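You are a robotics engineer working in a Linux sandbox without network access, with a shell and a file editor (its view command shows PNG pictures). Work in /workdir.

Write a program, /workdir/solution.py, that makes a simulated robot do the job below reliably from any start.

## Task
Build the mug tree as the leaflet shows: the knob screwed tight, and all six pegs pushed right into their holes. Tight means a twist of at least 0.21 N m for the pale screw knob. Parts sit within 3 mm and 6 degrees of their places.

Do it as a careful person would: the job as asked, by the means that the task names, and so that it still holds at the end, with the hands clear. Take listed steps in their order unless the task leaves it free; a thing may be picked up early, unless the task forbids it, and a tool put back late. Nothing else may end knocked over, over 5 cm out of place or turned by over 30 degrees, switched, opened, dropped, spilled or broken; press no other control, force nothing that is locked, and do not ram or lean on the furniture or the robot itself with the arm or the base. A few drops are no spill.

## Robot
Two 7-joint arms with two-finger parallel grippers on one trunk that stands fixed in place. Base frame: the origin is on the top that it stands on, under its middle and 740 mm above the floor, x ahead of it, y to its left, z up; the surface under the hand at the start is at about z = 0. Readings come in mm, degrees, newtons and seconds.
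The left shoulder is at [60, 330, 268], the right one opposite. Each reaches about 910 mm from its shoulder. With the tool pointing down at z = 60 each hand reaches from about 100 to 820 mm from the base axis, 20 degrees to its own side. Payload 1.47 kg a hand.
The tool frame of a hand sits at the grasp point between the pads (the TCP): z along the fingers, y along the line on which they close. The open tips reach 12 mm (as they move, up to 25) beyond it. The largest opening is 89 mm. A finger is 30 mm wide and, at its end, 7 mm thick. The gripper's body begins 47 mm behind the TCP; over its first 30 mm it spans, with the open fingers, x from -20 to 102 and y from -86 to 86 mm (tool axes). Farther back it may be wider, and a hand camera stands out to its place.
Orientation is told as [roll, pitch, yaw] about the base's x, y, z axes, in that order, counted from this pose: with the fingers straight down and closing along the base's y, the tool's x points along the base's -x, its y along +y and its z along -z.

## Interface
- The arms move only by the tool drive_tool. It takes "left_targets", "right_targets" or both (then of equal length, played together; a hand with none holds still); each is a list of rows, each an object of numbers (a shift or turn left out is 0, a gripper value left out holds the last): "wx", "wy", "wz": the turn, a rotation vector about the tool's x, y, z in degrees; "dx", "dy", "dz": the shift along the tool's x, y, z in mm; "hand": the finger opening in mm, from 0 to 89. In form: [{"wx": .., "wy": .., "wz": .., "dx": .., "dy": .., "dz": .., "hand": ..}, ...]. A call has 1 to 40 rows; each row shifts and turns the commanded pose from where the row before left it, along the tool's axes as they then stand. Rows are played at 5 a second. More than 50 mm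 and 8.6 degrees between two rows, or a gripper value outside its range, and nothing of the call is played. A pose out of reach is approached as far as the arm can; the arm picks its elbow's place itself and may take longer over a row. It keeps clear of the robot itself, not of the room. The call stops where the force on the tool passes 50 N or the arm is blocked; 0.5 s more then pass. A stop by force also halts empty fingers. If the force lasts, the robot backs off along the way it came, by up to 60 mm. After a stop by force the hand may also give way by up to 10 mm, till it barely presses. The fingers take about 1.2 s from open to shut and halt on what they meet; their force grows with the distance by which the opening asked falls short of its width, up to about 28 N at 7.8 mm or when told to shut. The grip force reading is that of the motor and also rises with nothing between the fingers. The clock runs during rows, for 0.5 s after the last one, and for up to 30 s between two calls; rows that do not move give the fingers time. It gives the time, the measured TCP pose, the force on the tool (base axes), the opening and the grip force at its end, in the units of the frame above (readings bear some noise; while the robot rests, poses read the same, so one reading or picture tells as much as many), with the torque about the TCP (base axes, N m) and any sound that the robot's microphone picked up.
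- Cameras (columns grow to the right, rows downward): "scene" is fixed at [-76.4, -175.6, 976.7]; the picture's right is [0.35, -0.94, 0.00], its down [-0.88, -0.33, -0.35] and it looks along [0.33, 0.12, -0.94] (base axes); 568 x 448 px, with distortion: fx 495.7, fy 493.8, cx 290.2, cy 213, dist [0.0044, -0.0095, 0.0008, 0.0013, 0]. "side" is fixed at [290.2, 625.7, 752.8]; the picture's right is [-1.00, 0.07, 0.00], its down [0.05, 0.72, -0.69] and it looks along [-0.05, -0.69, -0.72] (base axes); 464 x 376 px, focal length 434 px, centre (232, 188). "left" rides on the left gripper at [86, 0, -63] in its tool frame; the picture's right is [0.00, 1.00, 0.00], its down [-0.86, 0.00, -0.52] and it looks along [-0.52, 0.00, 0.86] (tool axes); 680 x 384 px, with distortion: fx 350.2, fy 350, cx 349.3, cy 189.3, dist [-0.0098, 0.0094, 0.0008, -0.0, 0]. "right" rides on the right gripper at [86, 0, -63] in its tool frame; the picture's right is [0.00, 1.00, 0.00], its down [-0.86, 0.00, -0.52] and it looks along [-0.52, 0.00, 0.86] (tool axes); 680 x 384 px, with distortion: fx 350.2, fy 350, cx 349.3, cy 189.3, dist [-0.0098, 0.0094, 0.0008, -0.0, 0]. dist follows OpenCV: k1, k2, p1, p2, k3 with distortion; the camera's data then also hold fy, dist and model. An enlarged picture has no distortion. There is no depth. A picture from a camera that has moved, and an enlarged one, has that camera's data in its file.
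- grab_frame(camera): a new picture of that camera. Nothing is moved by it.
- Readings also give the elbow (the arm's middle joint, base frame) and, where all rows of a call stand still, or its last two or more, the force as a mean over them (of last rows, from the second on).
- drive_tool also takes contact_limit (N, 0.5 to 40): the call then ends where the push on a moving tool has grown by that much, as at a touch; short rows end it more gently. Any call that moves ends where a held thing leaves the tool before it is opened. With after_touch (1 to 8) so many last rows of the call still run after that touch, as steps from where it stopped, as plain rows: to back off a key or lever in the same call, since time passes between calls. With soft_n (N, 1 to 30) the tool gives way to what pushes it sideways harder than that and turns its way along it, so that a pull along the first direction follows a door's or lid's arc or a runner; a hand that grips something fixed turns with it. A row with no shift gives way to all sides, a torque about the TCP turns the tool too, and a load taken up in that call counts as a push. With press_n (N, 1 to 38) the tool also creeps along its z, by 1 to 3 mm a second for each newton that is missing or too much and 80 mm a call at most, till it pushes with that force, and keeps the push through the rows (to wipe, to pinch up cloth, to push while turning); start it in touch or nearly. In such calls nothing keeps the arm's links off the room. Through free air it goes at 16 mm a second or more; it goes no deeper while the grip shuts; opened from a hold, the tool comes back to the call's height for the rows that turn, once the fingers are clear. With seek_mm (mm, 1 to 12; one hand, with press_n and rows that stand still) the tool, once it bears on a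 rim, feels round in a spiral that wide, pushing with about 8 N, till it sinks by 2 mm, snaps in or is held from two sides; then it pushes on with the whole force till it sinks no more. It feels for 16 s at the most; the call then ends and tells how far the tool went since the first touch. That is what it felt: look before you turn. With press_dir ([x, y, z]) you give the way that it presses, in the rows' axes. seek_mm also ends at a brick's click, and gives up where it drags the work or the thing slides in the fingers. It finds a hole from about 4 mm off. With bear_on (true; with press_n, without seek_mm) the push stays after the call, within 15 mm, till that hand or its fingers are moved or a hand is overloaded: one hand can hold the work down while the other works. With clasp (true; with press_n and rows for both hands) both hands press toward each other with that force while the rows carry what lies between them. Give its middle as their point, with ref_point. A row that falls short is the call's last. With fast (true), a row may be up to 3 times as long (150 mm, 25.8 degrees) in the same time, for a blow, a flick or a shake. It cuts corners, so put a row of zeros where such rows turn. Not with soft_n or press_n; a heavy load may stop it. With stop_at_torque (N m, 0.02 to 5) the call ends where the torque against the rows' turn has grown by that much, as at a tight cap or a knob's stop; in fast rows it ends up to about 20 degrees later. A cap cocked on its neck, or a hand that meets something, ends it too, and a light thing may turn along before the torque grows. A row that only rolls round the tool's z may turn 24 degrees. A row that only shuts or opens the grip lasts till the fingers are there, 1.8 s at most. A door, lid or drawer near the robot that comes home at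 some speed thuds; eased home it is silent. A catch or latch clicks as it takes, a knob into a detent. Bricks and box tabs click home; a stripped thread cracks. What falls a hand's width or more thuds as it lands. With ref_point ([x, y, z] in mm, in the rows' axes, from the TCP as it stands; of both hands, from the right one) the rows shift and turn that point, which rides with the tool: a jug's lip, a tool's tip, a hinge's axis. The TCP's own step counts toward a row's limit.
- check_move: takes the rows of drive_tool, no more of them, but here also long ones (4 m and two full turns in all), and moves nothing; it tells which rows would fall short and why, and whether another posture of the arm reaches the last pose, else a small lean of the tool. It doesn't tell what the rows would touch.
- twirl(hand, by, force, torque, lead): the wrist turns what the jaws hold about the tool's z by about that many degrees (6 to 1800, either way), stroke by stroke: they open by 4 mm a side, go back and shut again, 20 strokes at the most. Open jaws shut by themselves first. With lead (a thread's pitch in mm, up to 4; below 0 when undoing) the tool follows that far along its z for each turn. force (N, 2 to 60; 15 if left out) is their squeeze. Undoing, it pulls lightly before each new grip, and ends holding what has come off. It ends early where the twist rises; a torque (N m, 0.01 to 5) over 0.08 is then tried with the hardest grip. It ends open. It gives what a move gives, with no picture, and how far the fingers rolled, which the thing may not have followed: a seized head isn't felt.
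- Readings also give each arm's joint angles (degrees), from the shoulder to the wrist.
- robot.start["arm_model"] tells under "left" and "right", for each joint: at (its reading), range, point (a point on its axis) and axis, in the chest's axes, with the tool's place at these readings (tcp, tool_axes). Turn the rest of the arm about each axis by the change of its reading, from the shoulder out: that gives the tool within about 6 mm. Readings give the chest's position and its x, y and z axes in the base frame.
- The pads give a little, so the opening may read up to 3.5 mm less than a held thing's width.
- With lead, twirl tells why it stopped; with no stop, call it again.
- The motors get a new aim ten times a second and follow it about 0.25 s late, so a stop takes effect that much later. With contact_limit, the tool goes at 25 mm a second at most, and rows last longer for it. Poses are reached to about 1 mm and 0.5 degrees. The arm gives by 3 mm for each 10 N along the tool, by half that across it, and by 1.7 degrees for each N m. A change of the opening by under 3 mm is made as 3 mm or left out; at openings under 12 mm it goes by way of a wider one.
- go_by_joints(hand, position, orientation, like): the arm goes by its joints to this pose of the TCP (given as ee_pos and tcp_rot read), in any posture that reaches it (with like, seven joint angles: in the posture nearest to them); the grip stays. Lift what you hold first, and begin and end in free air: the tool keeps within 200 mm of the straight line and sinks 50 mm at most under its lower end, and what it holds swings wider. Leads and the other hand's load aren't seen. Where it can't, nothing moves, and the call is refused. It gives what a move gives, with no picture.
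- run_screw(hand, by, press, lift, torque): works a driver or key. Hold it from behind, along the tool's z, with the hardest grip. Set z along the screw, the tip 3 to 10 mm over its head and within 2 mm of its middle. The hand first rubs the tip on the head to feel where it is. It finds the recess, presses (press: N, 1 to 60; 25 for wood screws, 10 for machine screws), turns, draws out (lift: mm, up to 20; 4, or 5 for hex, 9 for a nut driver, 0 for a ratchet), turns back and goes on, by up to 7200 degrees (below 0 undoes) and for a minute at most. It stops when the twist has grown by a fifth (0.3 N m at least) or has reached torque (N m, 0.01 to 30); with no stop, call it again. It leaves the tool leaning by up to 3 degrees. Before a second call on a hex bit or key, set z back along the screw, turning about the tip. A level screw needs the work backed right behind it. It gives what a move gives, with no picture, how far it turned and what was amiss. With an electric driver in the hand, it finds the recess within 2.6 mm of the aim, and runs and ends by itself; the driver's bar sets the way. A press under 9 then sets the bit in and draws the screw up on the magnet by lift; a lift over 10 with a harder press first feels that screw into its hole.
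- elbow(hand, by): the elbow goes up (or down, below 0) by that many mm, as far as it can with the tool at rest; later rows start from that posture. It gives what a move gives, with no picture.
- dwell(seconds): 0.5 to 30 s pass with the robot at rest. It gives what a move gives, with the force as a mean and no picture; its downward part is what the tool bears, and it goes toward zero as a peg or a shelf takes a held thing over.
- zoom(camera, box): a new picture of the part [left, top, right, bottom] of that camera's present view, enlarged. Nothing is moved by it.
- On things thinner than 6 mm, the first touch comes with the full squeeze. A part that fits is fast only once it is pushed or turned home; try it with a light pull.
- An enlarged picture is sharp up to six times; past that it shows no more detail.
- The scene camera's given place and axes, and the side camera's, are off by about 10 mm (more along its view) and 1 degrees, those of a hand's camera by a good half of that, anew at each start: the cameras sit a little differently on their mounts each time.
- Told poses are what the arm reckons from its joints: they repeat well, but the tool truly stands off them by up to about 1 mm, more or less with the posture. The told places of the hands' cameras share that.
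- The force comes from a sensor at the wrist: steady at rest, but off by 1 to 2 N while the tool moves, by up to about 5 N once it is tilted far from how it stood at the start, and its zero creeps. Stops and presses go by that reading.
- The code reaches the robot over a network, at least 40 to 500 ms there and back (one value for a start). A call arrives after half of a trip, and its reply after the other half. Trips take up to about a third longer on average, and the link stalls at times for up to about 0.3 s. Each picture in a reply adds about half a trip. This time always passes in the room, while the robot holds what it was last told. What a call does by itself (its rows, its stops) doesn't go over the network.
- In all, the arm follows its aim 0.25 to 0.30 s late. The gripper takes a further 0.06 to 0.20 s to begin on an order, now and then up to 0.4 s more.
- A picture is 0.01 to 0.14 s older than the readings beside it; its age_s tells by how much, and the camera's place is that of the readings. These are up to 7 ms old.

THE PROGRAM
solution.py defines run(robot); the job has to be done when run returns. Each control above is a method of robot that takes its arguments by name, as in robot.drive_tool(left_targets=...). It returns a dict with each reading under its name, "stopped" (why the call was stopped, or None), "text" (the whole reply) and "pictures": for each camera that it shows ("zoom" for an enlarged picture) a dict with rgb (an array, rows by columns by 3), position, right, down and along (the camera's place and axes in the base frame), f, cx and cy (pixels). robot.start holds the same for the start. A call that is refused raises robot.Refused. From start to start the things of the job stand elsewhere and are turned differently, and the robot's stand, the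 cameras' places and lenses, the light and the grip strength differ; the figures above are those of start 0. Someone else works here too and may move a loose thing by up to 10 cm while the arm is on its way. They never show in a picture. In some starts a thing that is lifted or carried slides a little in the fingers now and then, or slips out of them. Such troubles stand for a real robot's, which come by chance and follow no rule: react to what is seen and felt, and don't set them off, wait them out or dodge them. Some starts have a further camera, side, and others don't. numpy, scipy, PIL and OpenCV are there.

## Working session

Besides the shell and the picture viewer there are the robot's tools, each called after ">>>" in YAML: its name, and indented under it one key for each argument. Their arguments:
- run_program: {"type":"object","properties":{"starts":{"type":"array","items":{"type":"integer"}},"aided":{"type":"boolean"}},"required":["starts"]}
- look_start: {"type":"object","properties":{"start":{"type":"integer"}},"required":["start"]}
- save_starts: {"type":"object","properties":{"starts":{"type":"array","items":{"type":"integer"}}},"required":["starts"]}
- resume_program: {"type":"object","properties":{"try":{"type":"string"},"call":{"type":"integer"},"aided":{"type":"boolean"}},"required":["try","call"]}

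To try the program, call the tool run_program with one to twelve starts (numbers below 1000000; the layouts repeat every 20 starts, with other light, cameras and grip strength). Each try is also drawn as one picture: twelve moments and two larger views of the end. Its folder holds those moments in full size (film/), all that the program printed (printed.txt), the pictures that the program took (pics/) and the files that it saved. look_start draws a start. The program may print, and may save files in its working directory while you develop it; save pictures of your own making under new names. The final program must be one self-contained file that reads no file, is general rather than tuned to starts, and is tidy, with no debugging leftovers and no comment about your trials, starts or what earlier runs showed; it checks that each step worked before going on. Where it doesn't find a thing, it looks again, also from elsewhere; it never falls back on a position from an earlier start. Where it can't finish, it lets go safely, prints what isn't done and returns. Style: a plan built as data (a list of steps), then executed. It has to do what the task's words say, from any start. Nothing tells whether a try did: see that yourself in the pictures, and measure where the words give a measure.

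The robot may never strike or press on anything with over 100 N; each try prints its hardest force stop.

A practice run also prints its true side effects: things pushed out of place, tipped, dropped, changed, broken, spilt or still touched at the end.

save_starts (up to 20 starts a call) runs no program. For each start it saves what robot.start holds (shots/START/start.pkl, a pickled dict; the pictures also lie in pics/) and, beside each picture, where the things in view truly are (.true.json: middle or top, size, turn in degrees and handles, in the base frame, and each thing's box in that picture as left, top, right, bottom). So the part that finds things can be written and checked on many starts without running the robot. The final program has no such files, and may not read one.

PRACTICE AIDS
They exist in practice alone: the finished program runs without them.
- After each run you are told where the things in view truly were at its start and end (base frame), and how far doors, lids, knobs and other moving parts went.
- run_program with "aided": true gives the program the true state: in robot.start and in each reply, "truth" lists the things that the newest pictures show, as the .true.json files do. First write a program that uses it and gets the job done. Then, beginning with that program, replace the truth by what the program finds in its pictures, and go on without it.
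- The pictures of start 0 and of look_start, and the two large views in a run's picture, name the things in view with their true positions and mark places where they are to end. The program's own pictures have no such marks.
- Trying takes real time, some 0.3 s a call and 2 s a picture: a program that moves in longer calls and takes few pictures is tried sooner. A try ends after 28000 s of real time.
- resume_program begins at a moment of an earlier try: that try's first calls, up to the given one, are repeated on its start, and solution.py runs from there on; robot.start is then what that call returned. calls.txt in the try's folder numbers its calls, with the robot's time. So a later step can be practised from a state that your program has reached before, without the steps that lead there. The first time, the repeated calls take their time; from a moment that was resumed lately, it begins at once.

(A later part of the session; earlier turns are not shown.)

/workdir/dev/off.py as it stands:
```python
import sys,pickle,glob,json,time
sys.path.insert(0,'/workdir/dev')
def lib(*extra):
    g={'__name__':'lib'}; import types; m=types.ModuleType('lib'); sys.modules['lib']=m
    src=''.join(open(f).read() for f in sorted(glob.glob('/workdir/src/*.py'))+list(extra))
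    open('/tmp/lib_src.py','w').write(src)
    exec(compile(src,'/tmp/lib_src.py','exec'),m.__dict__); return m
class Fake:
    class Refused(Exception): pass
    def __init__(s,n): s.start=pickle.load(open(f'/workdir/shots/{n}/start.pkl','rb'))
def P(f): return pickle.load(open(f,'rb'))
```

```bash
cd /workdir; wc -l dev/fake.py dev/spy.py; cat dev/fake.py; cat dev/fall.sh
```

```text
  203 dev/fake.py
   72 dev/spy.py
  275 total
# crude offline stand-in: python3 dev/fake.py N [N...]   (env DROP=shape:count, MOVE=shape, V=1)
import sys,os; sys.path.insert(0,'/workdir/dev')
os.environ['OMP_NUM_THREADS']=os.environ['OPENBLAS_NUM_THREADS']='1'
from off import *
if os.environ.get('SPY'): os.makedirs('/tmp/spy%s'%sys.argv[1],exist_ok=True); os.chdir('/tmp/spy%s'%sys.argv[1])
L=lib(*['/workdir/dev/spy.py',*os.environ.get('X','').split()]*bool(os.environ.get('SPY'))); from lib import *
cv2.setNumThreads(1)
np.set_printoptions(suppress=True,linewidth=200,precision=1)
COL={'pale':(205,178,118),'red':(135,70,48),'dark':(62,50,42),'steel':(200,205,210),'brown':(110,82,48)}
TABLE=(142,126,104)
TM=Turned('mallet','brown',[(33,0),(37,12),(35,70),(28,88),(13,100),(13,220),(17,230),(10,240)])
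EXTRA={4:(645,-390),13:(180,-449),14:(109,-520)}
class Sim:
    class Refused(Exception): pass
    def __init__(s,n):
        s.rng=np.random.default_rng(n); n%=20
        s.start=P(f'/workdir/shots/{n}/start.pkl'); T={}
        for f in glob.glob(f'/workdir/shots/{n}/pics/*.true.json'):
            for t in json.load(open(f))['things']: T[tuple(t['centre'])]=t
        s.things=[]; s.leaflet=upright([495,590,0],2); s.block=None
        for t in T.values():
            c=np.array([*t['centre'][:2],0.]); nm=t['name']
            if 'leaflet' in nm: s.leaflet=upright(c,t['yaw']+90)@pose([-96.5,0,0])
            elif 'block' in nm: pass
            elif 'foot' in nm: s.foot=Thing(FOOT,upright(c)); s.rod=Thing(ROD,upright(c))
            elif 'mallet' in nm: s.things.append(Thing(TM,upright(c)))
            else:
                sh={'hub':HUB,'spacer':SPACER,'collar':COLLAR,'knob':KNOB,'peg':PEG}[nm.split()[-1]]
                s.things.append(Thing(sh,shifted(lying(sh,t['yaw']+180),c) if t['tilt'] else upright(c+UP*8*(sh is PEG),t['yaw'])))
        if n in EXTRA: s.things.append(Thing(TM,upright([*EXTRA[n],0])))
        s.sockets=[t.place.copy() for t in s.things if t.shape is PEG]
        s.wall=Bench(Rig(s)).wall; s.tree=[s.foot,s.rod]; s.clock=0; s.calls=0; s.pics=0; s.low=(99,''); s.screwed=0; s.j3=0
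        s.arm={}
        for side in ('left','right'):
            lk=Linkage(s.start,side); j=np.array(s.start[side+'_joint angles']); T=lk.forward(j[None])[0][0]
            s.arm[side]=dict(lk=lk,j=j,T=T,o=88.8,held=None,fixed=None,F=np.zeros(3),tq=0.)
        s.start.update(s.reply()|{'pictures':s.start['pictures']})
        s.drop=os.environ.get('DROP'); s.mv=os.environ.get('MOVE'); s.carry=0
    def reply(s,stopped=None,text=''):
        r=dict(stopped=stopped,text=text,clock=s.clock,pictures={}); s.calls+=1
        for k,a in s.arm.items():
            r|={k+'_ee_pos':a['T'][:3,3].round(1),k+'_tcp_rot':Rotation.from_matrix(a['T'][:3,:3]@FINGERS_DOWN).as_euler('xyz',degrees=True).round(1),k+'_contact_force':a['F'],k+'_ft_torque':[0,0,a['tq']],k+'_opening':a['o'],k+'_joint angles':a['j'],k+'_gripper_force':0}
        return r
    def dwell(s,seconds): s.clock+=seconds; return s.reply()
    def go_by_joints(s,hand,position,orientation,like):
        a=s.arm[hand]; j,sh=a['lk'].follow(np.array(like),a['T'][None,None]); s.clock+=2
        if sh.max()>2: print('   by joints refused',a['j'],like); raise s.Refused()
        dev=norm(a['lk'].forward(np.linspace(a['j'],j[0,0],20))[0][:,:3,3]-a['T'][:3,3]).max()
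        if dev>200: print('   by joints strays',dev,a['j'],j[0,0]); raise s.Refused()
        a['j']=j[0,0]; return s.reply()
    def poses(s,a,rows):
        T=a['T']; out=[]
        for r in rows: T=T@pose([r.get(k,0) for k in('dx','dy','dz')],rotation([r.get(k,0) for k in('wx','wy','wz')])); out.append(T)
        return np.array(out)
    def check_move(s,**k):
        (key,rows),=k.items(); a=s.arm[key.split('_')[0]]; _,short=a['lk'].follow(a['j'],resample(a['T'],s.poses(a,rows),30,6)[None])
        return dict(text='would fall short' if short.max()>8 else 'ok')
    def blocked(s,a,T):
        if a['held']:
            t=a['held'][0]; F=T@a['held'][1]; p=F[:3,3]
            if t.shape is PEG:
                return any(norm(p-m)<30 and (m-p)@ax>22 for m,ax in s.holes())
            if norm((p-s.foot.place)[:2])<20 and p[2]>90:
                if norm((p-s.foot.place)[:2])>2.5: return p[2]<281
                return p[2]<(279.5 if t.shape is KNOB else max([98]+[u.place[2]+u.shape.height for u in s.tree[2:]]))
            return p[2]<0
        tip=apply(T,[0,0,fingertip_reach(a['o'])]); c=min((apply(T,[x,0,fingertip_reach(a["o"])]) for x in (-15,15)),key=lambda p:p[2])
        if a['o']>55 and norm((c-s.foot.place)[:2])<70 and c[2]<19: return True
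        for u in s.tree:
            q=apply(inverse(u.frame),tip)
            if u.shape is PEG and a['o']<5 and norm(q[:2])<6 and q[2]<95: return True
    def holes(s): return [(apply(h.frame,hole(g)[0]),h.frame[:3,:3]@hole(g)[1]) for h in s.tree if h.shape is HUB for g in HOLE_BEARINGS]
    def fingers(s,a,o):
        if o>a['o']+1:
            if a['held']:
                t=a['held'][0]; p=t.place; a['held']=None
                if t.shape is PEG:
                    for m,ax in s.holes():
                        if norm(p-m)<30: s.err.append(norm(np.cross(p-m,ax))); s.rolls.append(round(float(np.degrees(np.arcsin(min(1,abs(a['T'][2,1])/.766)))))); t.frame=pose(m-22*ax,swing(UP,ax)); s.tree.append(t); s.things.remove(t)
                elif p[2]>90: s.tree.append(t); s.things.remove(t)
                elif t.upright: t.frame=upright(p*[1,1,0],t.yaw)
                else: t.frame=shifted(lying(t.shape,bearing(t.axis)),t.middle*[1,1,0])
            a['fixed']=None; a['o']=min(o,88.8); a['tq']=0
        elif o<a['o']-1 and not a['held'] and not a['fixed']:
            a['o']=o
            for t in s.things+s.tree:
                if t.shape in GRIPS and o<10:
                    g=GRIPS[t.shape]; q=apply(inverse(a['T'])@t.frame,UP*g.height)
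                    if abs(q[0])<15 and abs(q[1])<12 and -10<q[2]<fingertip_reach(g.width):
                        a['o']=g.width
                        if t in s.tree: a['fixed']=t
                        else: a['held']=(t,pose([0,-q[1],0])@inverse(a['T'])@t.frame); s.carry=0
    err=[]
    def drive_tool(s,contact_limit=None,stop_at_torque=None,press_n=None,press_dir=None,bear_on=None,seek_mm=None,**k):
        (key,rows),=k.items(); side=key.split('_')[0]; a=s.arm[side]; stop=None
        assert 1<=len(rows)<=40
        for r in rows:
            sh,tu=norm(np.array([r.get(k,0) for k in('dx','dy','dz')])),np.array([r.get(k,0) for k in('wx','wy','wz')])
            assert sh<=50 and (norm(tu)<=8.6 or (norm(tu[:2])<1e-3 and abs(tu[2])<=24)),r
        for r,T in zip(rows,s.poses(a,rows)):
            if 'hand' in r: s.clock+=abs(max(r['hand'],a['o']*bool(a['held'] or a['fixed']))-a['o'])/75; s.fingers(a,r['hand'])
            d=norm(T[:3,3]-a['T'][:3,3]); s.clock+=max(.2,d/25 if contact_limit else 0)
            if contact_limit:
                for q in line(a['T'],T,int(d*3)+1):
                    if s.blocked(a,q): T=q; stop='the force on the tool changed by as much as was asked'; break
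            turn=-bearing((T@inverse(a['T']))[:3,0]); f=a['fixed']
            if f and f.shape is KNOB:
                if s.screwed<2500 or s.pressed(side):
                    s.screwed+=turn; f.frame=upright(s.foot.place+UP*max(270,279-s.screwed/360*1.25)); a['tq']=np.clip((s.screwed-2500)/60,0,.29)
                    if stop_at_torque and a['tq']>stop_at_torque: stop='the torque grew'
                else:
                    for u in s.tree: u.frame=turned(rotation(-UP*turn),s.foot.place.copy())@u.frame
            elif f: f.frame=turned(rotation(-UP*turn),s.foot.place.copy())@f.frame
            j,short=a['lk'].follow(a['j'],T[None,None]); a['j']=j[0,0]; a['T']=T; s.j3=max(s.j3,abs(a['j'][2]))
            if short.max()>4: print('   SHORT',side,a['j'],short); a['T']=a['lk'].forward(a['j'][None])[0][0]
            if a['held']:
                t=a['held'][0]; t.frame=T@a['held'][1]; s.carry+=d
                if s.drop and t.shape.name==s.drop and s.carry>150:
                    s.drop=None; a['held']=None; a['o']=0; stop='left the tool'; t.frame=shifted(lying(t.shape,s.rng.uniform(0,360)),s.spot(t)); print('   DROPPED to',t.middle)
            s.room(side,a)
            if s.mv:
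                for t in s.things:
                    if t.shape.name==s.mv and norm(t.middle-T[:3,3])<170:
                        s.mv=None; d=s.spot(t)-t.middle*[1,1,0]; print('   MOVED by',d)
                        for u in s.things:
                            if u is t or (t.shape is PEG and u.shape is PEG): u.frame=shifted(u.frame,d)
                        if t.shape is PEG: s.sockets=[p+d for p in s.sockets]
                        break
            if stop: break
        a['F']=np.zeros(3)
        if a['held'] and a['held'][0].shape is KNOB: a['F'][2]=np.clip((279-a['held'][0].place[2])*2.5,-6,6)
        if a['held'] and a['held'][0].shape is PEG and any(norm(a['held'][0].place-m)<30 for m,_ in s.holes()): pass
        s.clock+=.8; return s.reply(stop)
    def spot(s,t):
        while True:
            p=t.middle*[1,1,0]+heading(s.rng.uniform(0,360))*s.rng.uniform(40,100)
            if s.obst([u for u in s.things if u is t or t.shape is u.shape is PEG and t.upright and t.place[2]<9],t.shape is not PEG or t.place[2]>9).gap(np.r_[p+UP*70,0][None]*[1,1,0,0]+[0,0,22,0])[0]>(45 if t.shape is not PEG else 60) and norm(p[:2]-[60,330])>110 and norm(p[:2]-[60,-330])>110: return p
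    def pressed(s,side):
        o=s.arm['left' if side=='right' else 'right']; return o['o']>55 and norm(o['T'][:3,3]-s.foot.place)<100
    def obst(s,skip=(),block=True):
        o=Obstacles(TRUNK+[(*p[:2],30,0,28) for p in s.sockets if block],[],s.leaflet,s.wall)
        for t in s.things+s.tree:
            if t not in skip:
                if t.upright: o.cylinders+=t.cylinders()
                else: o.balls+=list(t.balls())
        return o
    def balls(s,a):
        h=hand_balls(a['o']); return np.r_[np.c_[apply(a['T'],h[:,:3]),h[:,3]],a['lk'].balls(a['j'][None])[0]]
    def room(s,side,a):
        tip=apply(a['T'],[0,0,15]); skip=[t for t in s.things+s.tree if norm(t.middle-tip)<(62 if t.shape is not FOOT else 90)]+[b['held'][0] for b in s.arm.values() if b['held']]
        o=s.obst(skip); o.balls=o.balls+list(s.balls(s.arm['left' if side=='right' else 'right'])); g=o.gap(s.balls(a)[:-3])
        if g.min()<s.low[0]: 
            q=s.balls(a)[g.argmin()][None]; parts=dict(cyl=Obstacles(o.cylinders),balls=Obstacles(balls=o.balls),leaf=Obstacles(leaflet=o.leaflet,wall=(UP*0,999)),wall=Obstacles(wall=o.wall),table=Obstacles())
            s.low=(round(float(g.min()),1),f'{side} ball{g.argmin()} {q[0,:3].round()} {min(parts,key=lambda k:parts[k].gap(q)[0]-(k=="table")*.1)} t={s.clock:.0f}')
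    def render(s,side,box):
        a=s.arm[side]; lens=s.start['pictures'][side]; H,W=lens['rgb'].shape[:2]; z=W/(box[2]-box[0]) if box else 1; o=box[:2] if box else (0,0)
        pic=dict(rgb=np.zeros((H,W,3),np.uint8),f=lens['f']*z,cx=(lens['cx']-o[0])*z,cy=(lens['cy']-o[1])*z); v=View(pic,a['T']@pose(CAMERA_PLACE,CAMERA_AXES))
        im=np.empty((H,W,3),np.uint8); im[:]=TABLE; items=[]
        def poly(p,c,hull=True):
            if (v.depth(p)>3).all():
                q=np.clip(v.project(p),-9000,9000).astype(np.float32); cv2.fillConvexPoly(im2,np.round((cv2.convexHull(q)*2+.5)*8).astype(np.int32),c,shift=3)
        im2=cv2.resize(im,None,fx=2,fy=2)
        for p in s.sockets: poly(np.array(list(itertools.product((-26,26),(-26,26),(0,28))))+p*[1,1,0],(135,115,88))
        poly(apply(s.leaflet,LEAFLET_FACE),(205,212,215))
        for t in s.things+s.tree:
            sh=t.shape; prof=sh.profile
            if sh is ROD: prof=np.array([(4,max([98]+[u.place[2]+u.shape.height for u in s.tree[2:] if u.shape is not PEG])),*prof[1:]])
            if sh is ROD and prof[0,1]>279: continue
            lo=20 if sh is PEG and (t.upright and t.place[2]<9) else 24 if sh is PEG and t in s.tree else -1
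            if lo>0: prof=np.r_[[[5,lo]],prof[1:]]
            rings=apply(t.frame,Turned('','',prof).rings(48)); items.append((norm(t.middle-v.eye)-(60 if sh is ROD or (sh is PEG and t.place[2]>100 and (v.eye-s.foot.place)@(t.axis*[1,1,0])>0) else 0)+200*(sh is FOOT),t,rings))
        for _,t,rings in sorted(items,key=lambda i:-i[0]):
            for r0,r1 in zip(rings,rings[1:]): poly(np.r_[r0,r1],COL[t.shape.colour] if t not in s.tree or t.shape is PEG else tuple(int(c*(1-.12*(s.tree.index(t)%2))) for c in COL[t.shape.colour]))
            for g in HOLE_BEARINGS if t.shape is HUB else ():
                if unit(apply(inverse(t.frame),v.eye)-hole(g)[0])@heading(g)>.1: poly(apply(t.frame,hole_rim(g,heading(np.arange(0,360,15.)))),(90,70,40))
            e=apply(inverse(t.frame),v.eye)
            if t.shape.bore and e[2]>t.shape.height: poly(apply(t.frame,heading(np.arange(0,360,15.))*4.6+UP*t.shape.height),(50,40,30))
        for b in finger_blocks(a['o'])[:4]: poly(apply(a['T'],b),(35,35,36))
        pic['rgb']=np.clip(cv2.resize(im2,(W,H),interpolation=cv2.INTER_AREA)+s.noise,0,255).astype(np.uint8); s.pics+=1
        if os.environ.get('V'): cv2.imwrite(f'/tmp/fk/{s.pics:03d}.png',pic['rgb'][...,::-1])
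        return pic
    noise=np.random.default_rng(0).normal(0,1.5,(384,680,3)).astype(np.float32)
    def grab_frame(s,camera): return s.reply()|{'pictures':{camera:s.render(camera,None)}}
    def zoom(s,camera,box): return s.reply()|{'pictures':{'zoom':s.render(camera,box)}}
L.camera_mount=lambda views:(pose(CAMERA_PLACE,CAMERA_AXES),1.0)
if os.environ.get('WHY'):
    from why import why
    _go=L.Hands.go
    def go(h,arm,choices,opening=None):
        try: return _go(h,arm,choices,opening)
        except L.Trouble as t:
            if 'no way' in str(t):
                print(t,arm.aim[:3,3],arm.joints,'other',h.rig.other(arm).aim[:3,3],h.rig.other(arm).duty,h.rig.other(arm).joints); why(L,L.Planner(arm,h.bench,opening,arm.load),choices); sys.exit()
            raise
    L.Hands.go=go
if __name__=='__main__':
    os.makedirs('/tmp/fk',exist_ok=True); co=L.carry_out
    for n in map(int,sys.argv[1:]):
        s=Sim(n); s.noise=np.resize(Sim.noise,s.start['pictures']['left']['rgb'].shape); s.err=[]; s.rolls=[]; t0=time.time(); marks=[]
        def spy(b,name,*a):
            r=co(b,name,*a); marks.append(round(s.clock)); s.b=b; return r
        L.carry_out=spy; print('== layout',n,{k.name:sum(t.shape is k for t in s.things) for k in KIT if sum(t.shape is k for t in s.things)!=KIT[k]} or '')
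        L.run(s); print('  ',marks,'calls',s.calls,'pics',s.pics,'gap',s.low,'j3',round(s.j3),'err',np.round(max(s.err+[0]),1),'rolls',s.rolls,'cpu %.0f'%(time.time()-t0),flush=True)
#!/bin/bash
# run the fake on many layouts, 2 at a time
cd /workdir; rm -f /tmp/fa_*.txt; echo "$@" | tr ' ' '\n' | xargs -P2 -I{} sh -c 'python3 dev/fake.py {} > /tmp/fa_{}.txt 2>&1'; for n in "$@"; do uniq -c /tmp/fa_$n.txt | sed 's/^ *1 //; s/Not done: \([^;]*\);.*/NOT DONE from \1/' | grep -v "is built" | cut -c1-200; done
```

```bash
cd /workdir; cat dev/spy.py; cat dev/t25.py; cat dev/t24.py; cat dev/vf.py | head -70; cat dev/lg.sh
```

```text
# ======== dev spy
import sys as _sys, pickle as _pickle, time as _time, traceback as _tb
np.set_printoptions(suppress=True, linewidth=250, precision=1, sign=' ')
_log = open('log.txt', 'w'); _S = dict(pic=0, clock=0, rig=None, truth=[], meta={}, fits=[], t0=_time.time(), b=None)
def LOG(*a): print(f"{_S['clock']:6.1f}", *a, file=_log, flush=True)
def _who(n=3):
    skip = ('drive', 'follow', 'call', 'spy_call', 'carry_out', 'spy_carry', 'run', '_who', 'spy_fit', 'spy_look', '<lambda>', '<listcomp>', '<module>', 'spy_can', 'take_any')
    return '>'.join([f.name for f in _tb.extract_stack() if f.filename.endswith(('solution.py', 'lib_src.py')) and f.name not in skip][-n:])
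def _true(T): return [(t['name'].split()[-1], *map(int, t['centre']), int(t['yaw']), t['tilt']) for t in T if 'leaf' not in t['name']]
_call = Rig.call
def spy_call(self, control, **k):
    r = _call(self, control, **k); _S['clock'] = r.get('clock', _S['clock']); _S['rig'] = self; _S['last'] = r
    if control in ('grab_frame', 'zoom'):
        _S['pic'] += 1; _S['truth'] = r.get('truth') or []
        tree = [t for t in _true(_S['truth']) if t[3] > 90 or t[0] == 'foot']
        LOG(f"PIC {_S['pic']} {k['camera']} {_who()}", str(tree).replace(' ', '') if tree else '')
    else:
        for a in self.arms:
            if a.side + '_targets' in k or k.get('hand') == a.side or control == 'dwell':
                o = {x: (y if isinstance(y, (bool, str)) else np.round(y, 2).tolist()) for x, y in k.items() if 'targets' not in x and x != 'hand'}
                extra = [l[:150] for l in r['text'].split('\n') if l and not l.startswith(('left_', 'right_', 'chest', 'clock', 'left joints', 'right joints', 'stopped'))]
                LOG(f"{a.side[0]} {_who()} n{len(k.get(a.side + '_targets', []))} {o or ''} p{a.pose[:3, 3]} F{a.force} tw{a.twist:.2f} o{a.opening} J{a.joints.round().astype(int)}", 'STOP ' + r['stopped'][:90] if r['stopped'] else '', extra or '')
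    return r
Rig.call = spy_call
_can = Arm.can_follow
def spy_can(self, path):
    ok = _can(self, path)
    if not ok:
        rows = rows_for(self.aim, resample(self.aim, path, 100, 20)[:ROWS_A_CALL])
        LOG('REFUSED', self.side, _who(), path[-1][:3, 3], path[-1][:3, 2], len(rows), self.rig.robot.check_move(**{f"{self.side}_targets": rows})["text"][:500].replace('\n', ' | '))
    return ok
Arm.can_follow = spy_can
_look = Camera.look
def spy_look(self, *a, **k):
    v = _look(self, *a, **k); v.n = _S['pic']; p = dict(list(_S['last']['pictures'].values())[0]); p['rgb'] = cv2.imencode('.png', p['rgb'])[1]
    _pickle.dump(dict(pic=p, side=self.arm.side, frame=v.frame, table=v.table, tool=v.tool, opening=v.opening, in_way=v.in_way, truth=_S['truth']), open(f'v{v.n:03d}.pkl', 'wb'))
    return v
Camera.look = spy_look
_fit = fit
def _th(ts): return [(t.shape.name if t.shape is not DISC else 'disc', t.frame.copy()) for t in ts]
def spy_fit(views, things, spread, about=None, hiding=(), reach=4.0, **marks):
    f = _fit(views, things, spread, about, hiding, reach, **marks); who = _who()
    if 'find_parts' not in who:
        c = things[0].middle
        LOG(f"   fit#{len(_S['fits'])} {who} v{[getattr(v, 'n', 0) for v in views]} {[t.shape.name for t in things]} d{apply(f.motion, c) - c} r{rotation_vector(f.motion[:3, :3])} -> {apply(f.motion, things[0].place)} yaw{things[0].moved(f.motion).yaw:.1f} ag{f.agreement:.2f} n{f.count}")
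        _S['fits'].append(dict(views=[(getattr(v, 'n', 0), v.frame, v.tool, v.table, v.in_way) for v in views], things=_th(things), spread=spread, about=about, hiding=_th(hiding), reach=reach, marks=marks, motion=f.motion))
    return f
fit = spy_fit
_mount = camera_mount
def camera_mount(views):
    M, a = _mount(views); d = inverse(pose(CAMERA_PLACE, CAMERA_AXES)) @ M; LOG('MOUNT', d[:3, 3], rotation_vector(d[:3, :3]), round(a, 2)); return M, a
_stock = Bench.take_stock
def spy_stock(self, *a):
    _stock(self, *a); LOG('STOCK foot', self.foot.place[:2], [(t.shape.name, *t.middle.round().astype(int).tolist(), round(t.yaw if t.upright else bearing(t.axis))) for t in self.loose + self.bystanders], 'leaflet', None if self.leaflet is None else (self.leaflet[:2, 3], bearing(self.leaflet[:3, 0])), 'wall', self.wall)
Bench.take_stock = spy_stock
_carry = carry_out; _marks = []
def spy_carry(b, name, *a):
    LOG('=====', name); _S['b'] = b
    try: return _carry(b, name, *a)
    finally:
        _marks.append(round(_S['clock'])); _pickle.dump(_S['fits'], open('fits.pkl', 'wb'))
carry_out = spy_carry
_init = Trouble.__init__
def _tinit(self, *a): LOG('!!!!!', type(self).__name__, *a); _init(self, *a)
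Trouble.__init__ = _tinit
_run = run
def run(robot):
    _pickle.dump(dict(robot.start), open('start.pkl', 'wb'))
    try: _run(robot)
    finally: print(_marks, 'real %.0f cpu %.0f' % (_time.time() - _S['t0'], _time.process_time()))
import sys,re; sys.path.insert(0,'/workdir/dev')
from vf import *
np.set_printoptions(precision=1,sign=' ')
for run in sorted(glob.glob('/workdir/runs/0*')):
    if not os.path.exists(run+'/fits.pkl') or not re.search(sys.argv[1],run): continue
    seen=set()
    for line in open(run+'/log.txt'):
        m=re.search(r"fit#(\d+) (\S*measure_load) v\[([\d, ]+)\] \['(\w+)'\]",line)
        if not m or m.group(3) in seen or m.group(4)=='peg': continue
        seen.add(m.group(3))
        f=F(run,int(m.group(1))); load=f['things'][0]
        for v in f['views']:
            d=P(f'{run}/v{v.n:03d}.pkl'); tool=d['tool']
            ts=[t for t in d['truth'] if t['name'].endswith(m.group(4)) and norm(np.array(t['centre'])-tool[:3,3])<70]
            c=apply(inverse(tool),ts[0]['centre']) if ts else None
            t0=time.time(); res=[measure_held(v,load.moved(pose(s*load.axis))) for s in (0,13,27)]
            print(os.path.basename(run)[:11],v.n,m.group(4),'prior',load.middle,'true',c,'|',' '.join('%s%.0f/%.2f'%(r.middle,angle_between(r.axis,load.axis),a) for r,a in res),'%.1fs'%((time.time()-t0)/3))
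# upright vs inverted hub in inspect views
import sys,re; sys.path.insert(0,'/workdir/dev')
from vf import *
for run in sorted(glob.glob('/workdir/runs/0*')):
    if not os.path.exists(run+'/fits.pkl'): continue
    for line in open(run+'/log.txt'):
        m=re.search(r"fit#(\d+) (\S*confirm>settle) v\[(\d+)\] \['hub'\]",line)
        if not m: continue
        try: f=F(run,int(m.group(1)))
        except Exception as e: continue
        v=f['views'][0]; t=f['things'][0].moved(f['motion'])
        out=[]
        for flip in (0,180):
            u=t.moved(turned(rotation([flip,0,0]),t.middle))
            s,a=settle([v],u,6); h,d=hole_yaw([v],s)
            g=fit([v],[h],(1,1,0,0,0,2),None,(),2)
            out.append((round(a,2),round(float(d),2),round(g.agreement,2)))
        print(os.path.basename(run),m.group(2)[:8],m.group(3),'dist %.0f'%norm(v.eye-t.middle),out)
# view/redo logged fits: python3 dev/vf.py RUN fit#...   (red = prior, green = result)
import sys,os; sys.path.insert(0,'/workdir/dev')
from off import *
if 'lib' not in sys.modules: lib()
L=sys.modules['lib']; from lib import *
np.set_printoptions(suppress=True,linewidth=200,precision=2)
SH={s.name:s for s in (HUB,SPACER,COLLAR,KNOB,PEG,FOOT,ROD)}; SH['disc']=DISC; SH['block']=Turned("block","pale",[(12,0),(12,20)])
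def rd(run): return run if '/' in run else glob.glob(f'/workdir/runs/{run}')[0]
def V(run,n,frame=None,tool=None,table=None,in_way=None):
    d=P(f'{rd(run)}/v{n:03d}.pkl'); p=d['pic']; p['rgb']=cv2.imdecode(p['rgb'],1)
    v=View(p,d['frame'] if frame is None else frame,d['table'] if table is None else table,d['tool'] if tool is None else tool,d['opening'],d['in_way'] if in_way is None else in_way); v.truth=d['truth']; v.side=d['side']; v.n=n; return v
_f={}
def F(run,k):
    if run not in _f: _f[run]=P(f'{rd(run)}/fits.pkl')
    f=dict(_f[run][k]); f['views']=[V(run,*a) for a in f['views']]
    for key in('things','hiding'): f[key]=[Thing(SH[n],T) for n,T in f[key] if n in SH]
    return f
def img(v,scale=1):
    im=(255*np.clip((v.light-6)/255,0,1)**.7).astype(np.uint8)[...,::-1].copy()
    return cv2.resize(im,None,fx=scale,fy=scale,interpolation=cv2.INTER_CUBIC)
def dots(im,v,pts,c,scale=1):
    for q in (v.project(pts)+.5)*scale-.5: cv2.circle(im,tuple(np.round(np.clip(q,-999,9999)*8).astype(int)),9,c,-1,cv2.LINE_AA,3)
def show(ims,cols=2):
    h=max(i.shape[0] for i in ims); w=max(i.shape[1] for i in ims); out=np.zeros((h*(-(-len(ims)//cols)),w*min(cols,len(ims)),3),np.uint8)
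    for k,i in enumerate(ims): out[k//cols*h:k//cols*h+i.shape[0],k%cols*w:k%cols*w+i.shape[1]]=i
    cv2.imwrite('/workdir/dev/m.png',out)
def drawfit(f,scale=1,motion=None):
    out=[]
    for v in f['views']:
        im=img(v,scale)
        for M,c in((np.eye(4),(0,0,255)),(f['motion'] if motion is None else motion,(0,255,0))): dots(im,v,visible_edges(v,[t.moved(M) for t in f['things']],f['hiding'],**f['marks']).points,c,scale)
        out.append(im)
    return out
if __name__=='__main__':
    sc=float(os.environ.get('S',1)); show([i for k in sys.argv[2:] for i in (drawfit(F(sys.argv[1],int(k)),sc)[-int(os.environ.get('N',9)):] if k[0]!='v' else [img(V(sys.argv[1],int(k[1:])),sc)])],int(os.environ.get('C',2)))
#!/bin/bash
# lg.sh RUN t0 t1 : compact log
awk -v a=$2 -v b=$3 '$1>=a && $1<=b' /workdir/runs/$1/log.txt | sed -E 's/STOP stopped in //; s/\((left|right) hand\): //; s/the force on the tool changed.*/TOUCH/; s/the torque grew.*/TORQUE/; s/; the commanded pose.*//; s/\{.contact_limit.: ([0-9.]+)\}/c\1/; s/\{.stop_at_torque.: ([0-9.]+)\}/t\1/; s/ \[.stops so far.*//; s/>move n/ n/; s/ +/ /g; s/\[ /[/g; s/ \]/]/g' | { if [ -z "$J" ]; then sed -E 's/ J\[[^]]*\]//'; else cat; fi; } | { if [ -z "$T" ]; then sed -E '/ PIC /s/ \[\(.*//'; else cat; fi; } | cut -c1-${W:-190}
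```

```bash
cd /workdir; ls runs | tail -20; grep -n "turn_tree" runs/020_start44/log.txt | head -5; T=1 W=260 dev/lg.sh 020_start44 380 470 | grep -v "fit#" | head -60
```

```text
015_start5
016_start1
016_start12
016_start2
016_start3
017_start1
017_start12
017_start2
017_start3
018_start10
018_start15
018_start5
018_start8
019_start10
019_start28
019_start5
019_start8
020_start41
020_start44
020_start53
263: 414.4 l present_hole>turn_tree>set_fingers n1  p[ 228.3  126.4  305.1] F[-0.3  0.4  0.2] tw0.02 o54.8 J[  22  -46   19  140   14   85 -161]  
264: 414.4 PIC 38 left turn_tree>over_knob>look [('foot',228,126,141,-91,0),('hub',228,126,123,-180,0),('hub',228,126,225,0,0),('spacer',228,126,174,54,0),('collar',228,126,260,-39,0),('knob',228,126,294,148,0)]
265: 414.4    fit#61 turn_tree>over_knob>measure_tree v[38] ['hub', 'collar', 'knob'] d[ 0.1 -0.1 -0.1] r[ 0.  0.  0.] -> [ 228.6  126.1  199.9] yaw-119.5 ag1.00 n269
266: 416.0 l turn_tree>steer>move n1  p[ 228.3  126.4  305.1] F[-0.1  0.5  0.2] tw0.02 o54.8 J[  22  -46   19  140   14   85 -161]  
267: 417.5 l present_hole>turn_tree>set_fingers n1  p[ 228.2  126.1  305.2] F[-0.6 -1.3  0.9] tw-0.01 o30.4 J[  22  -46   19  140   14   85 -161]  
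 381.7 r tighten_knob>twist>roll n4 p[228.2 126.2 303.3] F[0.3 0.2 0.1] tw-0.00 o43.6 
 383.9 r tighten_knob>twist>roll n4 p[228.1 126.2 303.4] F[0.3 0.6 0.1] tw0.30 o30.8 
 385.4 r tighten_knob>twist>roll n4 p[228. 126.2 303.4] F[0.5 -0.4 0.3] tw0.29 o31.2 
 387.0 r tighten_knob>twist>roll n4 p[227.9 126.2 303.4] F[0.5 -0.1 0.1] tw0.26 o31.2 
 388.6 r tighten_knob>twist>roll n4 p[227.8 126.2 303.4] F[0.3 0.1 0.2] tw0.13 o30.8 
 390.2 r tighten_knob>twist>roll n4 p[227.6 126.2 303.4] F[0.3 -0.5 0.3] tw0.22 o30.0 
 391.8 r tighten_knob>twist>roll n4 p[227.4 126.2 303.4] F[0.3 -0.4 0.1] tw0.39 o30.4 
 393.2 r tighten_knob>stand_off>set_fingers n1 p[227.5 126.1 303.4] F[0.2 0.2 0.3] tw-0.01 o54.8 
 394.7 r tighten_knob>stand_off n3 p[228.5 126. 373.5] F[0.5 0. 0.2] tw-0.01 o54.8 
 395.9 l tighten_knob>stand_off n2 p[278.4 175.7 54.8] F[0.8 0.8 2.4] tw-0.02 o59.5 
 397.3 l tighten_knob>stand_off n3 p[324.6 222.5 80.7] F[1. 0.9 1.9] tw-0.02 o59.5 
 397.3 ===== lower peg 1
 402.1 r take_peg>park>travel n17 p[322.6 -430.2 409.7] F[0.4 -0.1 0.2] tw-0.01 o54.8 
 407.3 l reach_for_knob>go>travel n19 p[228.2 125.9 369.9] F[0. 0.6 -0.1] tw0.01 o54.8 
 407.3 PIC 37 left reach_for_knob>over_knob>look [('foot',228,126,141,-91,0),('hub',228,126,123,-180,0),('hub',228,126,225,0,0),('spacer',228,126,174,54,0),('collar',228,126,260,-39,0),('knob',228,126,294,148,0)]
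 408.8 l reach_for_knob>steer n1 p[229. 126.3 347.1] F[-0.1 0.3 0.6] tw0.01 o54.8 
 411.3 l reach_for_knob>steer n3 c5 p[228.3 126.4 305.1] F[0.1 0.5 0.2] tw0.01 o54.8 
 414.4 l present_hole>turn_tree>set_fingers n1 p[228.3 126.4 305.1] F[-0.3 0.4 0.2] tw0.02 o54.8 
 414.4 PIC 38 left turn_tree>over_knob>look [('foot',228,126,141,-91,0),('hub',228,126,123,-180,0),('hub',228,126,225,0,0),('spacer',228,126,174,54,0),('collar',228,126,260,-39,0),('knob',228,126,294,148,0)]
 416.0 l turn_tree>steer n1 p[228.3 126.4 305.1] F[-0.1 0.5 0.2] tw0.02 o54.8 
 417.5 l present_hole>turn_tree>set_fingers n1 p[228.2 126.1 305.2] F[-0.6 -1.3 0.9] tw-0.01 o30.4 
 418.8 l present_hole>turn_tree>bear_down n2 {'press_n': 12.0, 'press_dir': [-0.0, 0.0, 1.0], 'bear_on': True} p[228.2 126.1 305.2] F[-4.7 3.8 14.] tw0.02 o30.4 
 425.1 r take>go>travel n12 p[270.3 -92.2 168.9] F[0.4 0. 0.3] tw0.00 o30.0 
 425.1 PIC 39 right fetch>take>look [('foot',228,126,141,-91,0),('hub',228,126,123,-180,0),('hub',228,126,225,0,0),('spacer',228,126,174,54,0),('collar',228,126,260,-39,0),('knob',228,126,294,148,0)]
 427.0 r take>steer n3 p[268.9 -93.5 134.9] F[0.1 0. 0.2] tw-0.00 o30.0 
 429.9 r take>steer n3 c5 p[269. -93.7 83.5] F[0.2 -0.3 0.4] tw-0.00 o30.0 
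 431.2 r take>steer n3 c5 p[268.9 -93.3 73.8] F[0.1 0. 0.2] tw-0.01 o30.0 
 431.2 PIC 40 right fetch>take>look [('foot',228,126,141,-91,0),('hub',228,126,123,-180,0),('hub',228,126,225,0,0),('spacer',228,126,174,54,0),('collar',228,126,260,-39,0),('knob',228,126,294,148,0)]
 433.4 r fetch>take>set_fingers n1 p[268.7 -93.2 73.8] F[0.2 0. 0.1] tw-0.01 o13.9 
 435.2 r fetch>take n5 p[268.3 -93.3 104.] F[0.2 -0.2 -0.1] tw-0.01 o13.9 
 436.6 r fetch>take n3 p[267.9 -93.1 164.1] F[0.2 0. -0.4] tw-0.01 o13.9 
 442.2 r fit_peg>go>travel n22 p[283.6 39.6 190.4] F[0. 0.4 0.1] tw0.01 o13.9 
 442.2 PIC 41 right fit_peg>sight_hole>look [('foot',228,126,141,-91,0),('hub',228,126,123,-179,0),('hub',228,126,225,0,0),('peg',275,51,178,1,51),('spacer',228,126,174,54,0),('collar',228,126,260,-39,0),('knob',228,126,294,148,0)]
 442.2 PIC 42 right fit_peg>sight_hole>look [('foot',228,126,141,-91,0),('hub',228,126,123,-179,0),('hub',228,126,225,0,0),('peg',276,51,179,1,51),('spacer',228,126,174,54,0),('collar',228,126,260,-39,0),('knob',228,126,294,148,0)]
 444.5 r fit_peg>steer n1 p[279.2 45.1 184.9] F[0.2 0.4 0.4] tw0.01 o13.9 
 444.5 PIC 43 right fit_peg>sight_hole>look [('foot',228,126,141,-91,0),('hub',228,126,123,-179,0),('hub',228,126,225,0,0),('peg',271,56,173,1,50),('spacer',228,126,174,54,0),('collar',228,126,260,-39,0),('knob',228,126,294,148,0)]
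 444.5 PIC 44 right fit_peg>sight_hole>look [('foot',228,126,141,-91,0),('hub',228,126,123,-179,0),('hub',228,126,225,0,0),('peg',271,56,173,1,50),('spacer',228,126,174,54,0),('collar',228,126,260,-39,0),('knob',228,126,294,148,0)]
 447.0 r push_in>steer n2 p[273.3 52.7 172.] F[0.2 0.2 0.1] tw0.02 o13.9 
 451.0 r fit_peg>push_in n16 c7 p[264.5 68.2 161.] F[1.6 -0.4 -0.1] tw0.02 o13.9 
 452.6 r fit_peg>push_in n4 c13 p[261.9 73.1 156.3] F[0.3 -8.8 6.4] tw0.02 o13.9 
 454.4 r fit_peg>release>set_fingers n1 p[261.7 73. 156.4] F[0.1 0.4 0.4] tw0.01 o29.5 
 456.4 r fit_peg n6 p[290.9 26. 203.1] F[0. 0.3 0.2] tw0.01 o29.5 
 456.4 PIC 45 right fit_peg>look [('foot',228,126,141,-91,0),('hub',228,126,123,-179,0),('hub',228,126,225,0,0),('peg',254,84,144,2,51),('spacer',228,126,174,54,0),('collar',228,126,260,-39,0),('knob',228,126,294,148,0)]
 456.4 ===== lower peg 2
 462.8 r turn_tree>park>travel n14 p[322.9 -430.3 409.9] F[0.4 -0.2 0.] tw-0.01 o29.5 
 464.4 l present_hole>turn_tree>set_fingers n1 p[228.6 126. 298.9] F[-0.1 0.3 -0.1] tw0.02 o54.8 
 464.4 PIC 46 left turn_tree>over_knob>look [('foot',228,126,141,-91,0),('hub',228,126,123,-179,0),('hub',228,126,225,0,0),('peg',254,83,144,2,51),('spacer',228,126,174,54,0),('collar',228,126,260,-39,0),('knob',228,126,294,148,0)]
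 465.9 l turn_tree>steer n1 p[229. 126.9 305.4] F[-0.2 0.1 -0.2] tw0.01 o54.8 
 467.7 l present_hole>turn_tree>roll n4 p[228.6 126.1 305.1] F[-0.5 0.3 0.1] tw0.01 o46.0 
```

```bash
cd /workdir; for r in 020_start44 019_start10 019_start28 019_start5 019_start8; do echo $r; grep -E "turn_tree>roll|PIC .*(over_knob|sight_hole)" runs/$r/log.txt | awk '/turn_tree>roll/{print $1,$2,$4,$0; f=1; next} f&&/PIC/{print; f=0; next} /over_knob/{print}' | sed -E "s/.*PIC ([0-9]+) .*\('foot',([-0-9]+),([-0-9]+),[0-9]+,([-0-9]+),.*/   PIC \1 foot \2 \3 yaw \4/; s/^([0-9.]+) ([lr]) (n[0-9]+) .*(tw[-0-9.]+) (o[0-9.]+) J\[.* ([-0-9]+)\].*/\1 \2 \3 \4 \5 J7=\6/" | tr '\n' ';' | sed 's/   PIC/\n PIC/g' | cut -c1-330 | tail -n +3; echo; done
```

```text
020_start44
 PIC 37 foot 228 126 yaw -91;
 PIC 38 foot 228 126 yaw -91;
 PIC 46 foot 228 126 yaw -91;467.7 l n4 tw0.01 o46.0 J7=-119;471.5 l n8 tw0.00 o31.2 J7=-160;474.2 l n4 tw0.02 o45.6 J7=-119;477.0 l n8 tw-0.01 o30.0 J7=-160;
 PIC 49 foot 228 126 yaw -179;
 PIC 54 foot 228 126 yaw -179;527.9 l n3 tw0.01 o46.0 J7=-121;531.5 l n7 tw0.03 o30.8 J7=-160;534.0 l n3 tw0.02 o46.4 J7=-121;537.6 l n7 tw0.02 o30.4 J7=-160;540.2 l n3 tw0.02 o46.0 J7=-122;543.0 l n7 tw0.01 o30.4 J7=-160;
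 PIC 57 foot 228 125 yaw 59;
 PIC 59 foot 228 125 yaw 59;578.1 l n2 tw0.02 o46.0 J7=-142;580.3 l n4 tw0.03 o30.8 J7=-159;
 PIC 60 foot 228 125 yaw 40;
 PIC 69 foot 229 125 yaw 40;627.7 l n4 tw0.02 o45.6 J7=-109;630.9 l n9 tw0.04 o31.2 J7=-159;
 PIC 72 foot 229 125 yaw -14;
 PIC 77 foot 229 125 yaw -14;679.5 l n4 tw0.03 o45.6 J7=-109;683.5 l n9 tw0.01 o30.4 J7=-158;686.3 l n4 tw0.02 o46.0 J7=-109;689.5 l n9 tw0.00 o30.4 J7=-158;
 PIC 80 foot 229 125 yaw -116;
 PIC 82 foot 229 125 yaw -117;724.9 l n2 tw0.02 o46.0 J7=-141;727.3 l n4 tw0.01 o31.2 J7=-158;
 PIC 83 foot 229 125 yaw -134;
 PIC 88 foot 229 125 yaw -135;761.4 l n4 tw0.01 o45.6 J7=-107;765.3 l n9 tw0.01 o30.8 J7=-157;768.1 l n4 tw0.01 o46.4 J7=-107;771.3 l n9 tw-0.07 o30.4 J7=-157;
 PIC 96 foot 230 125 yaw 124;
 PIC 97 foot 230 125 yaw 124;
 PIC 102 foot 230 125 yaw 124;876.7 l n2 tw0.03 o45.6 J7=-147;879.8 l n4 tw0.02 o30.0 J7=-164;
 PIC 103 foot 230 125 yaw 106;

019_start10

019_start28

019_start5

019_start8
```

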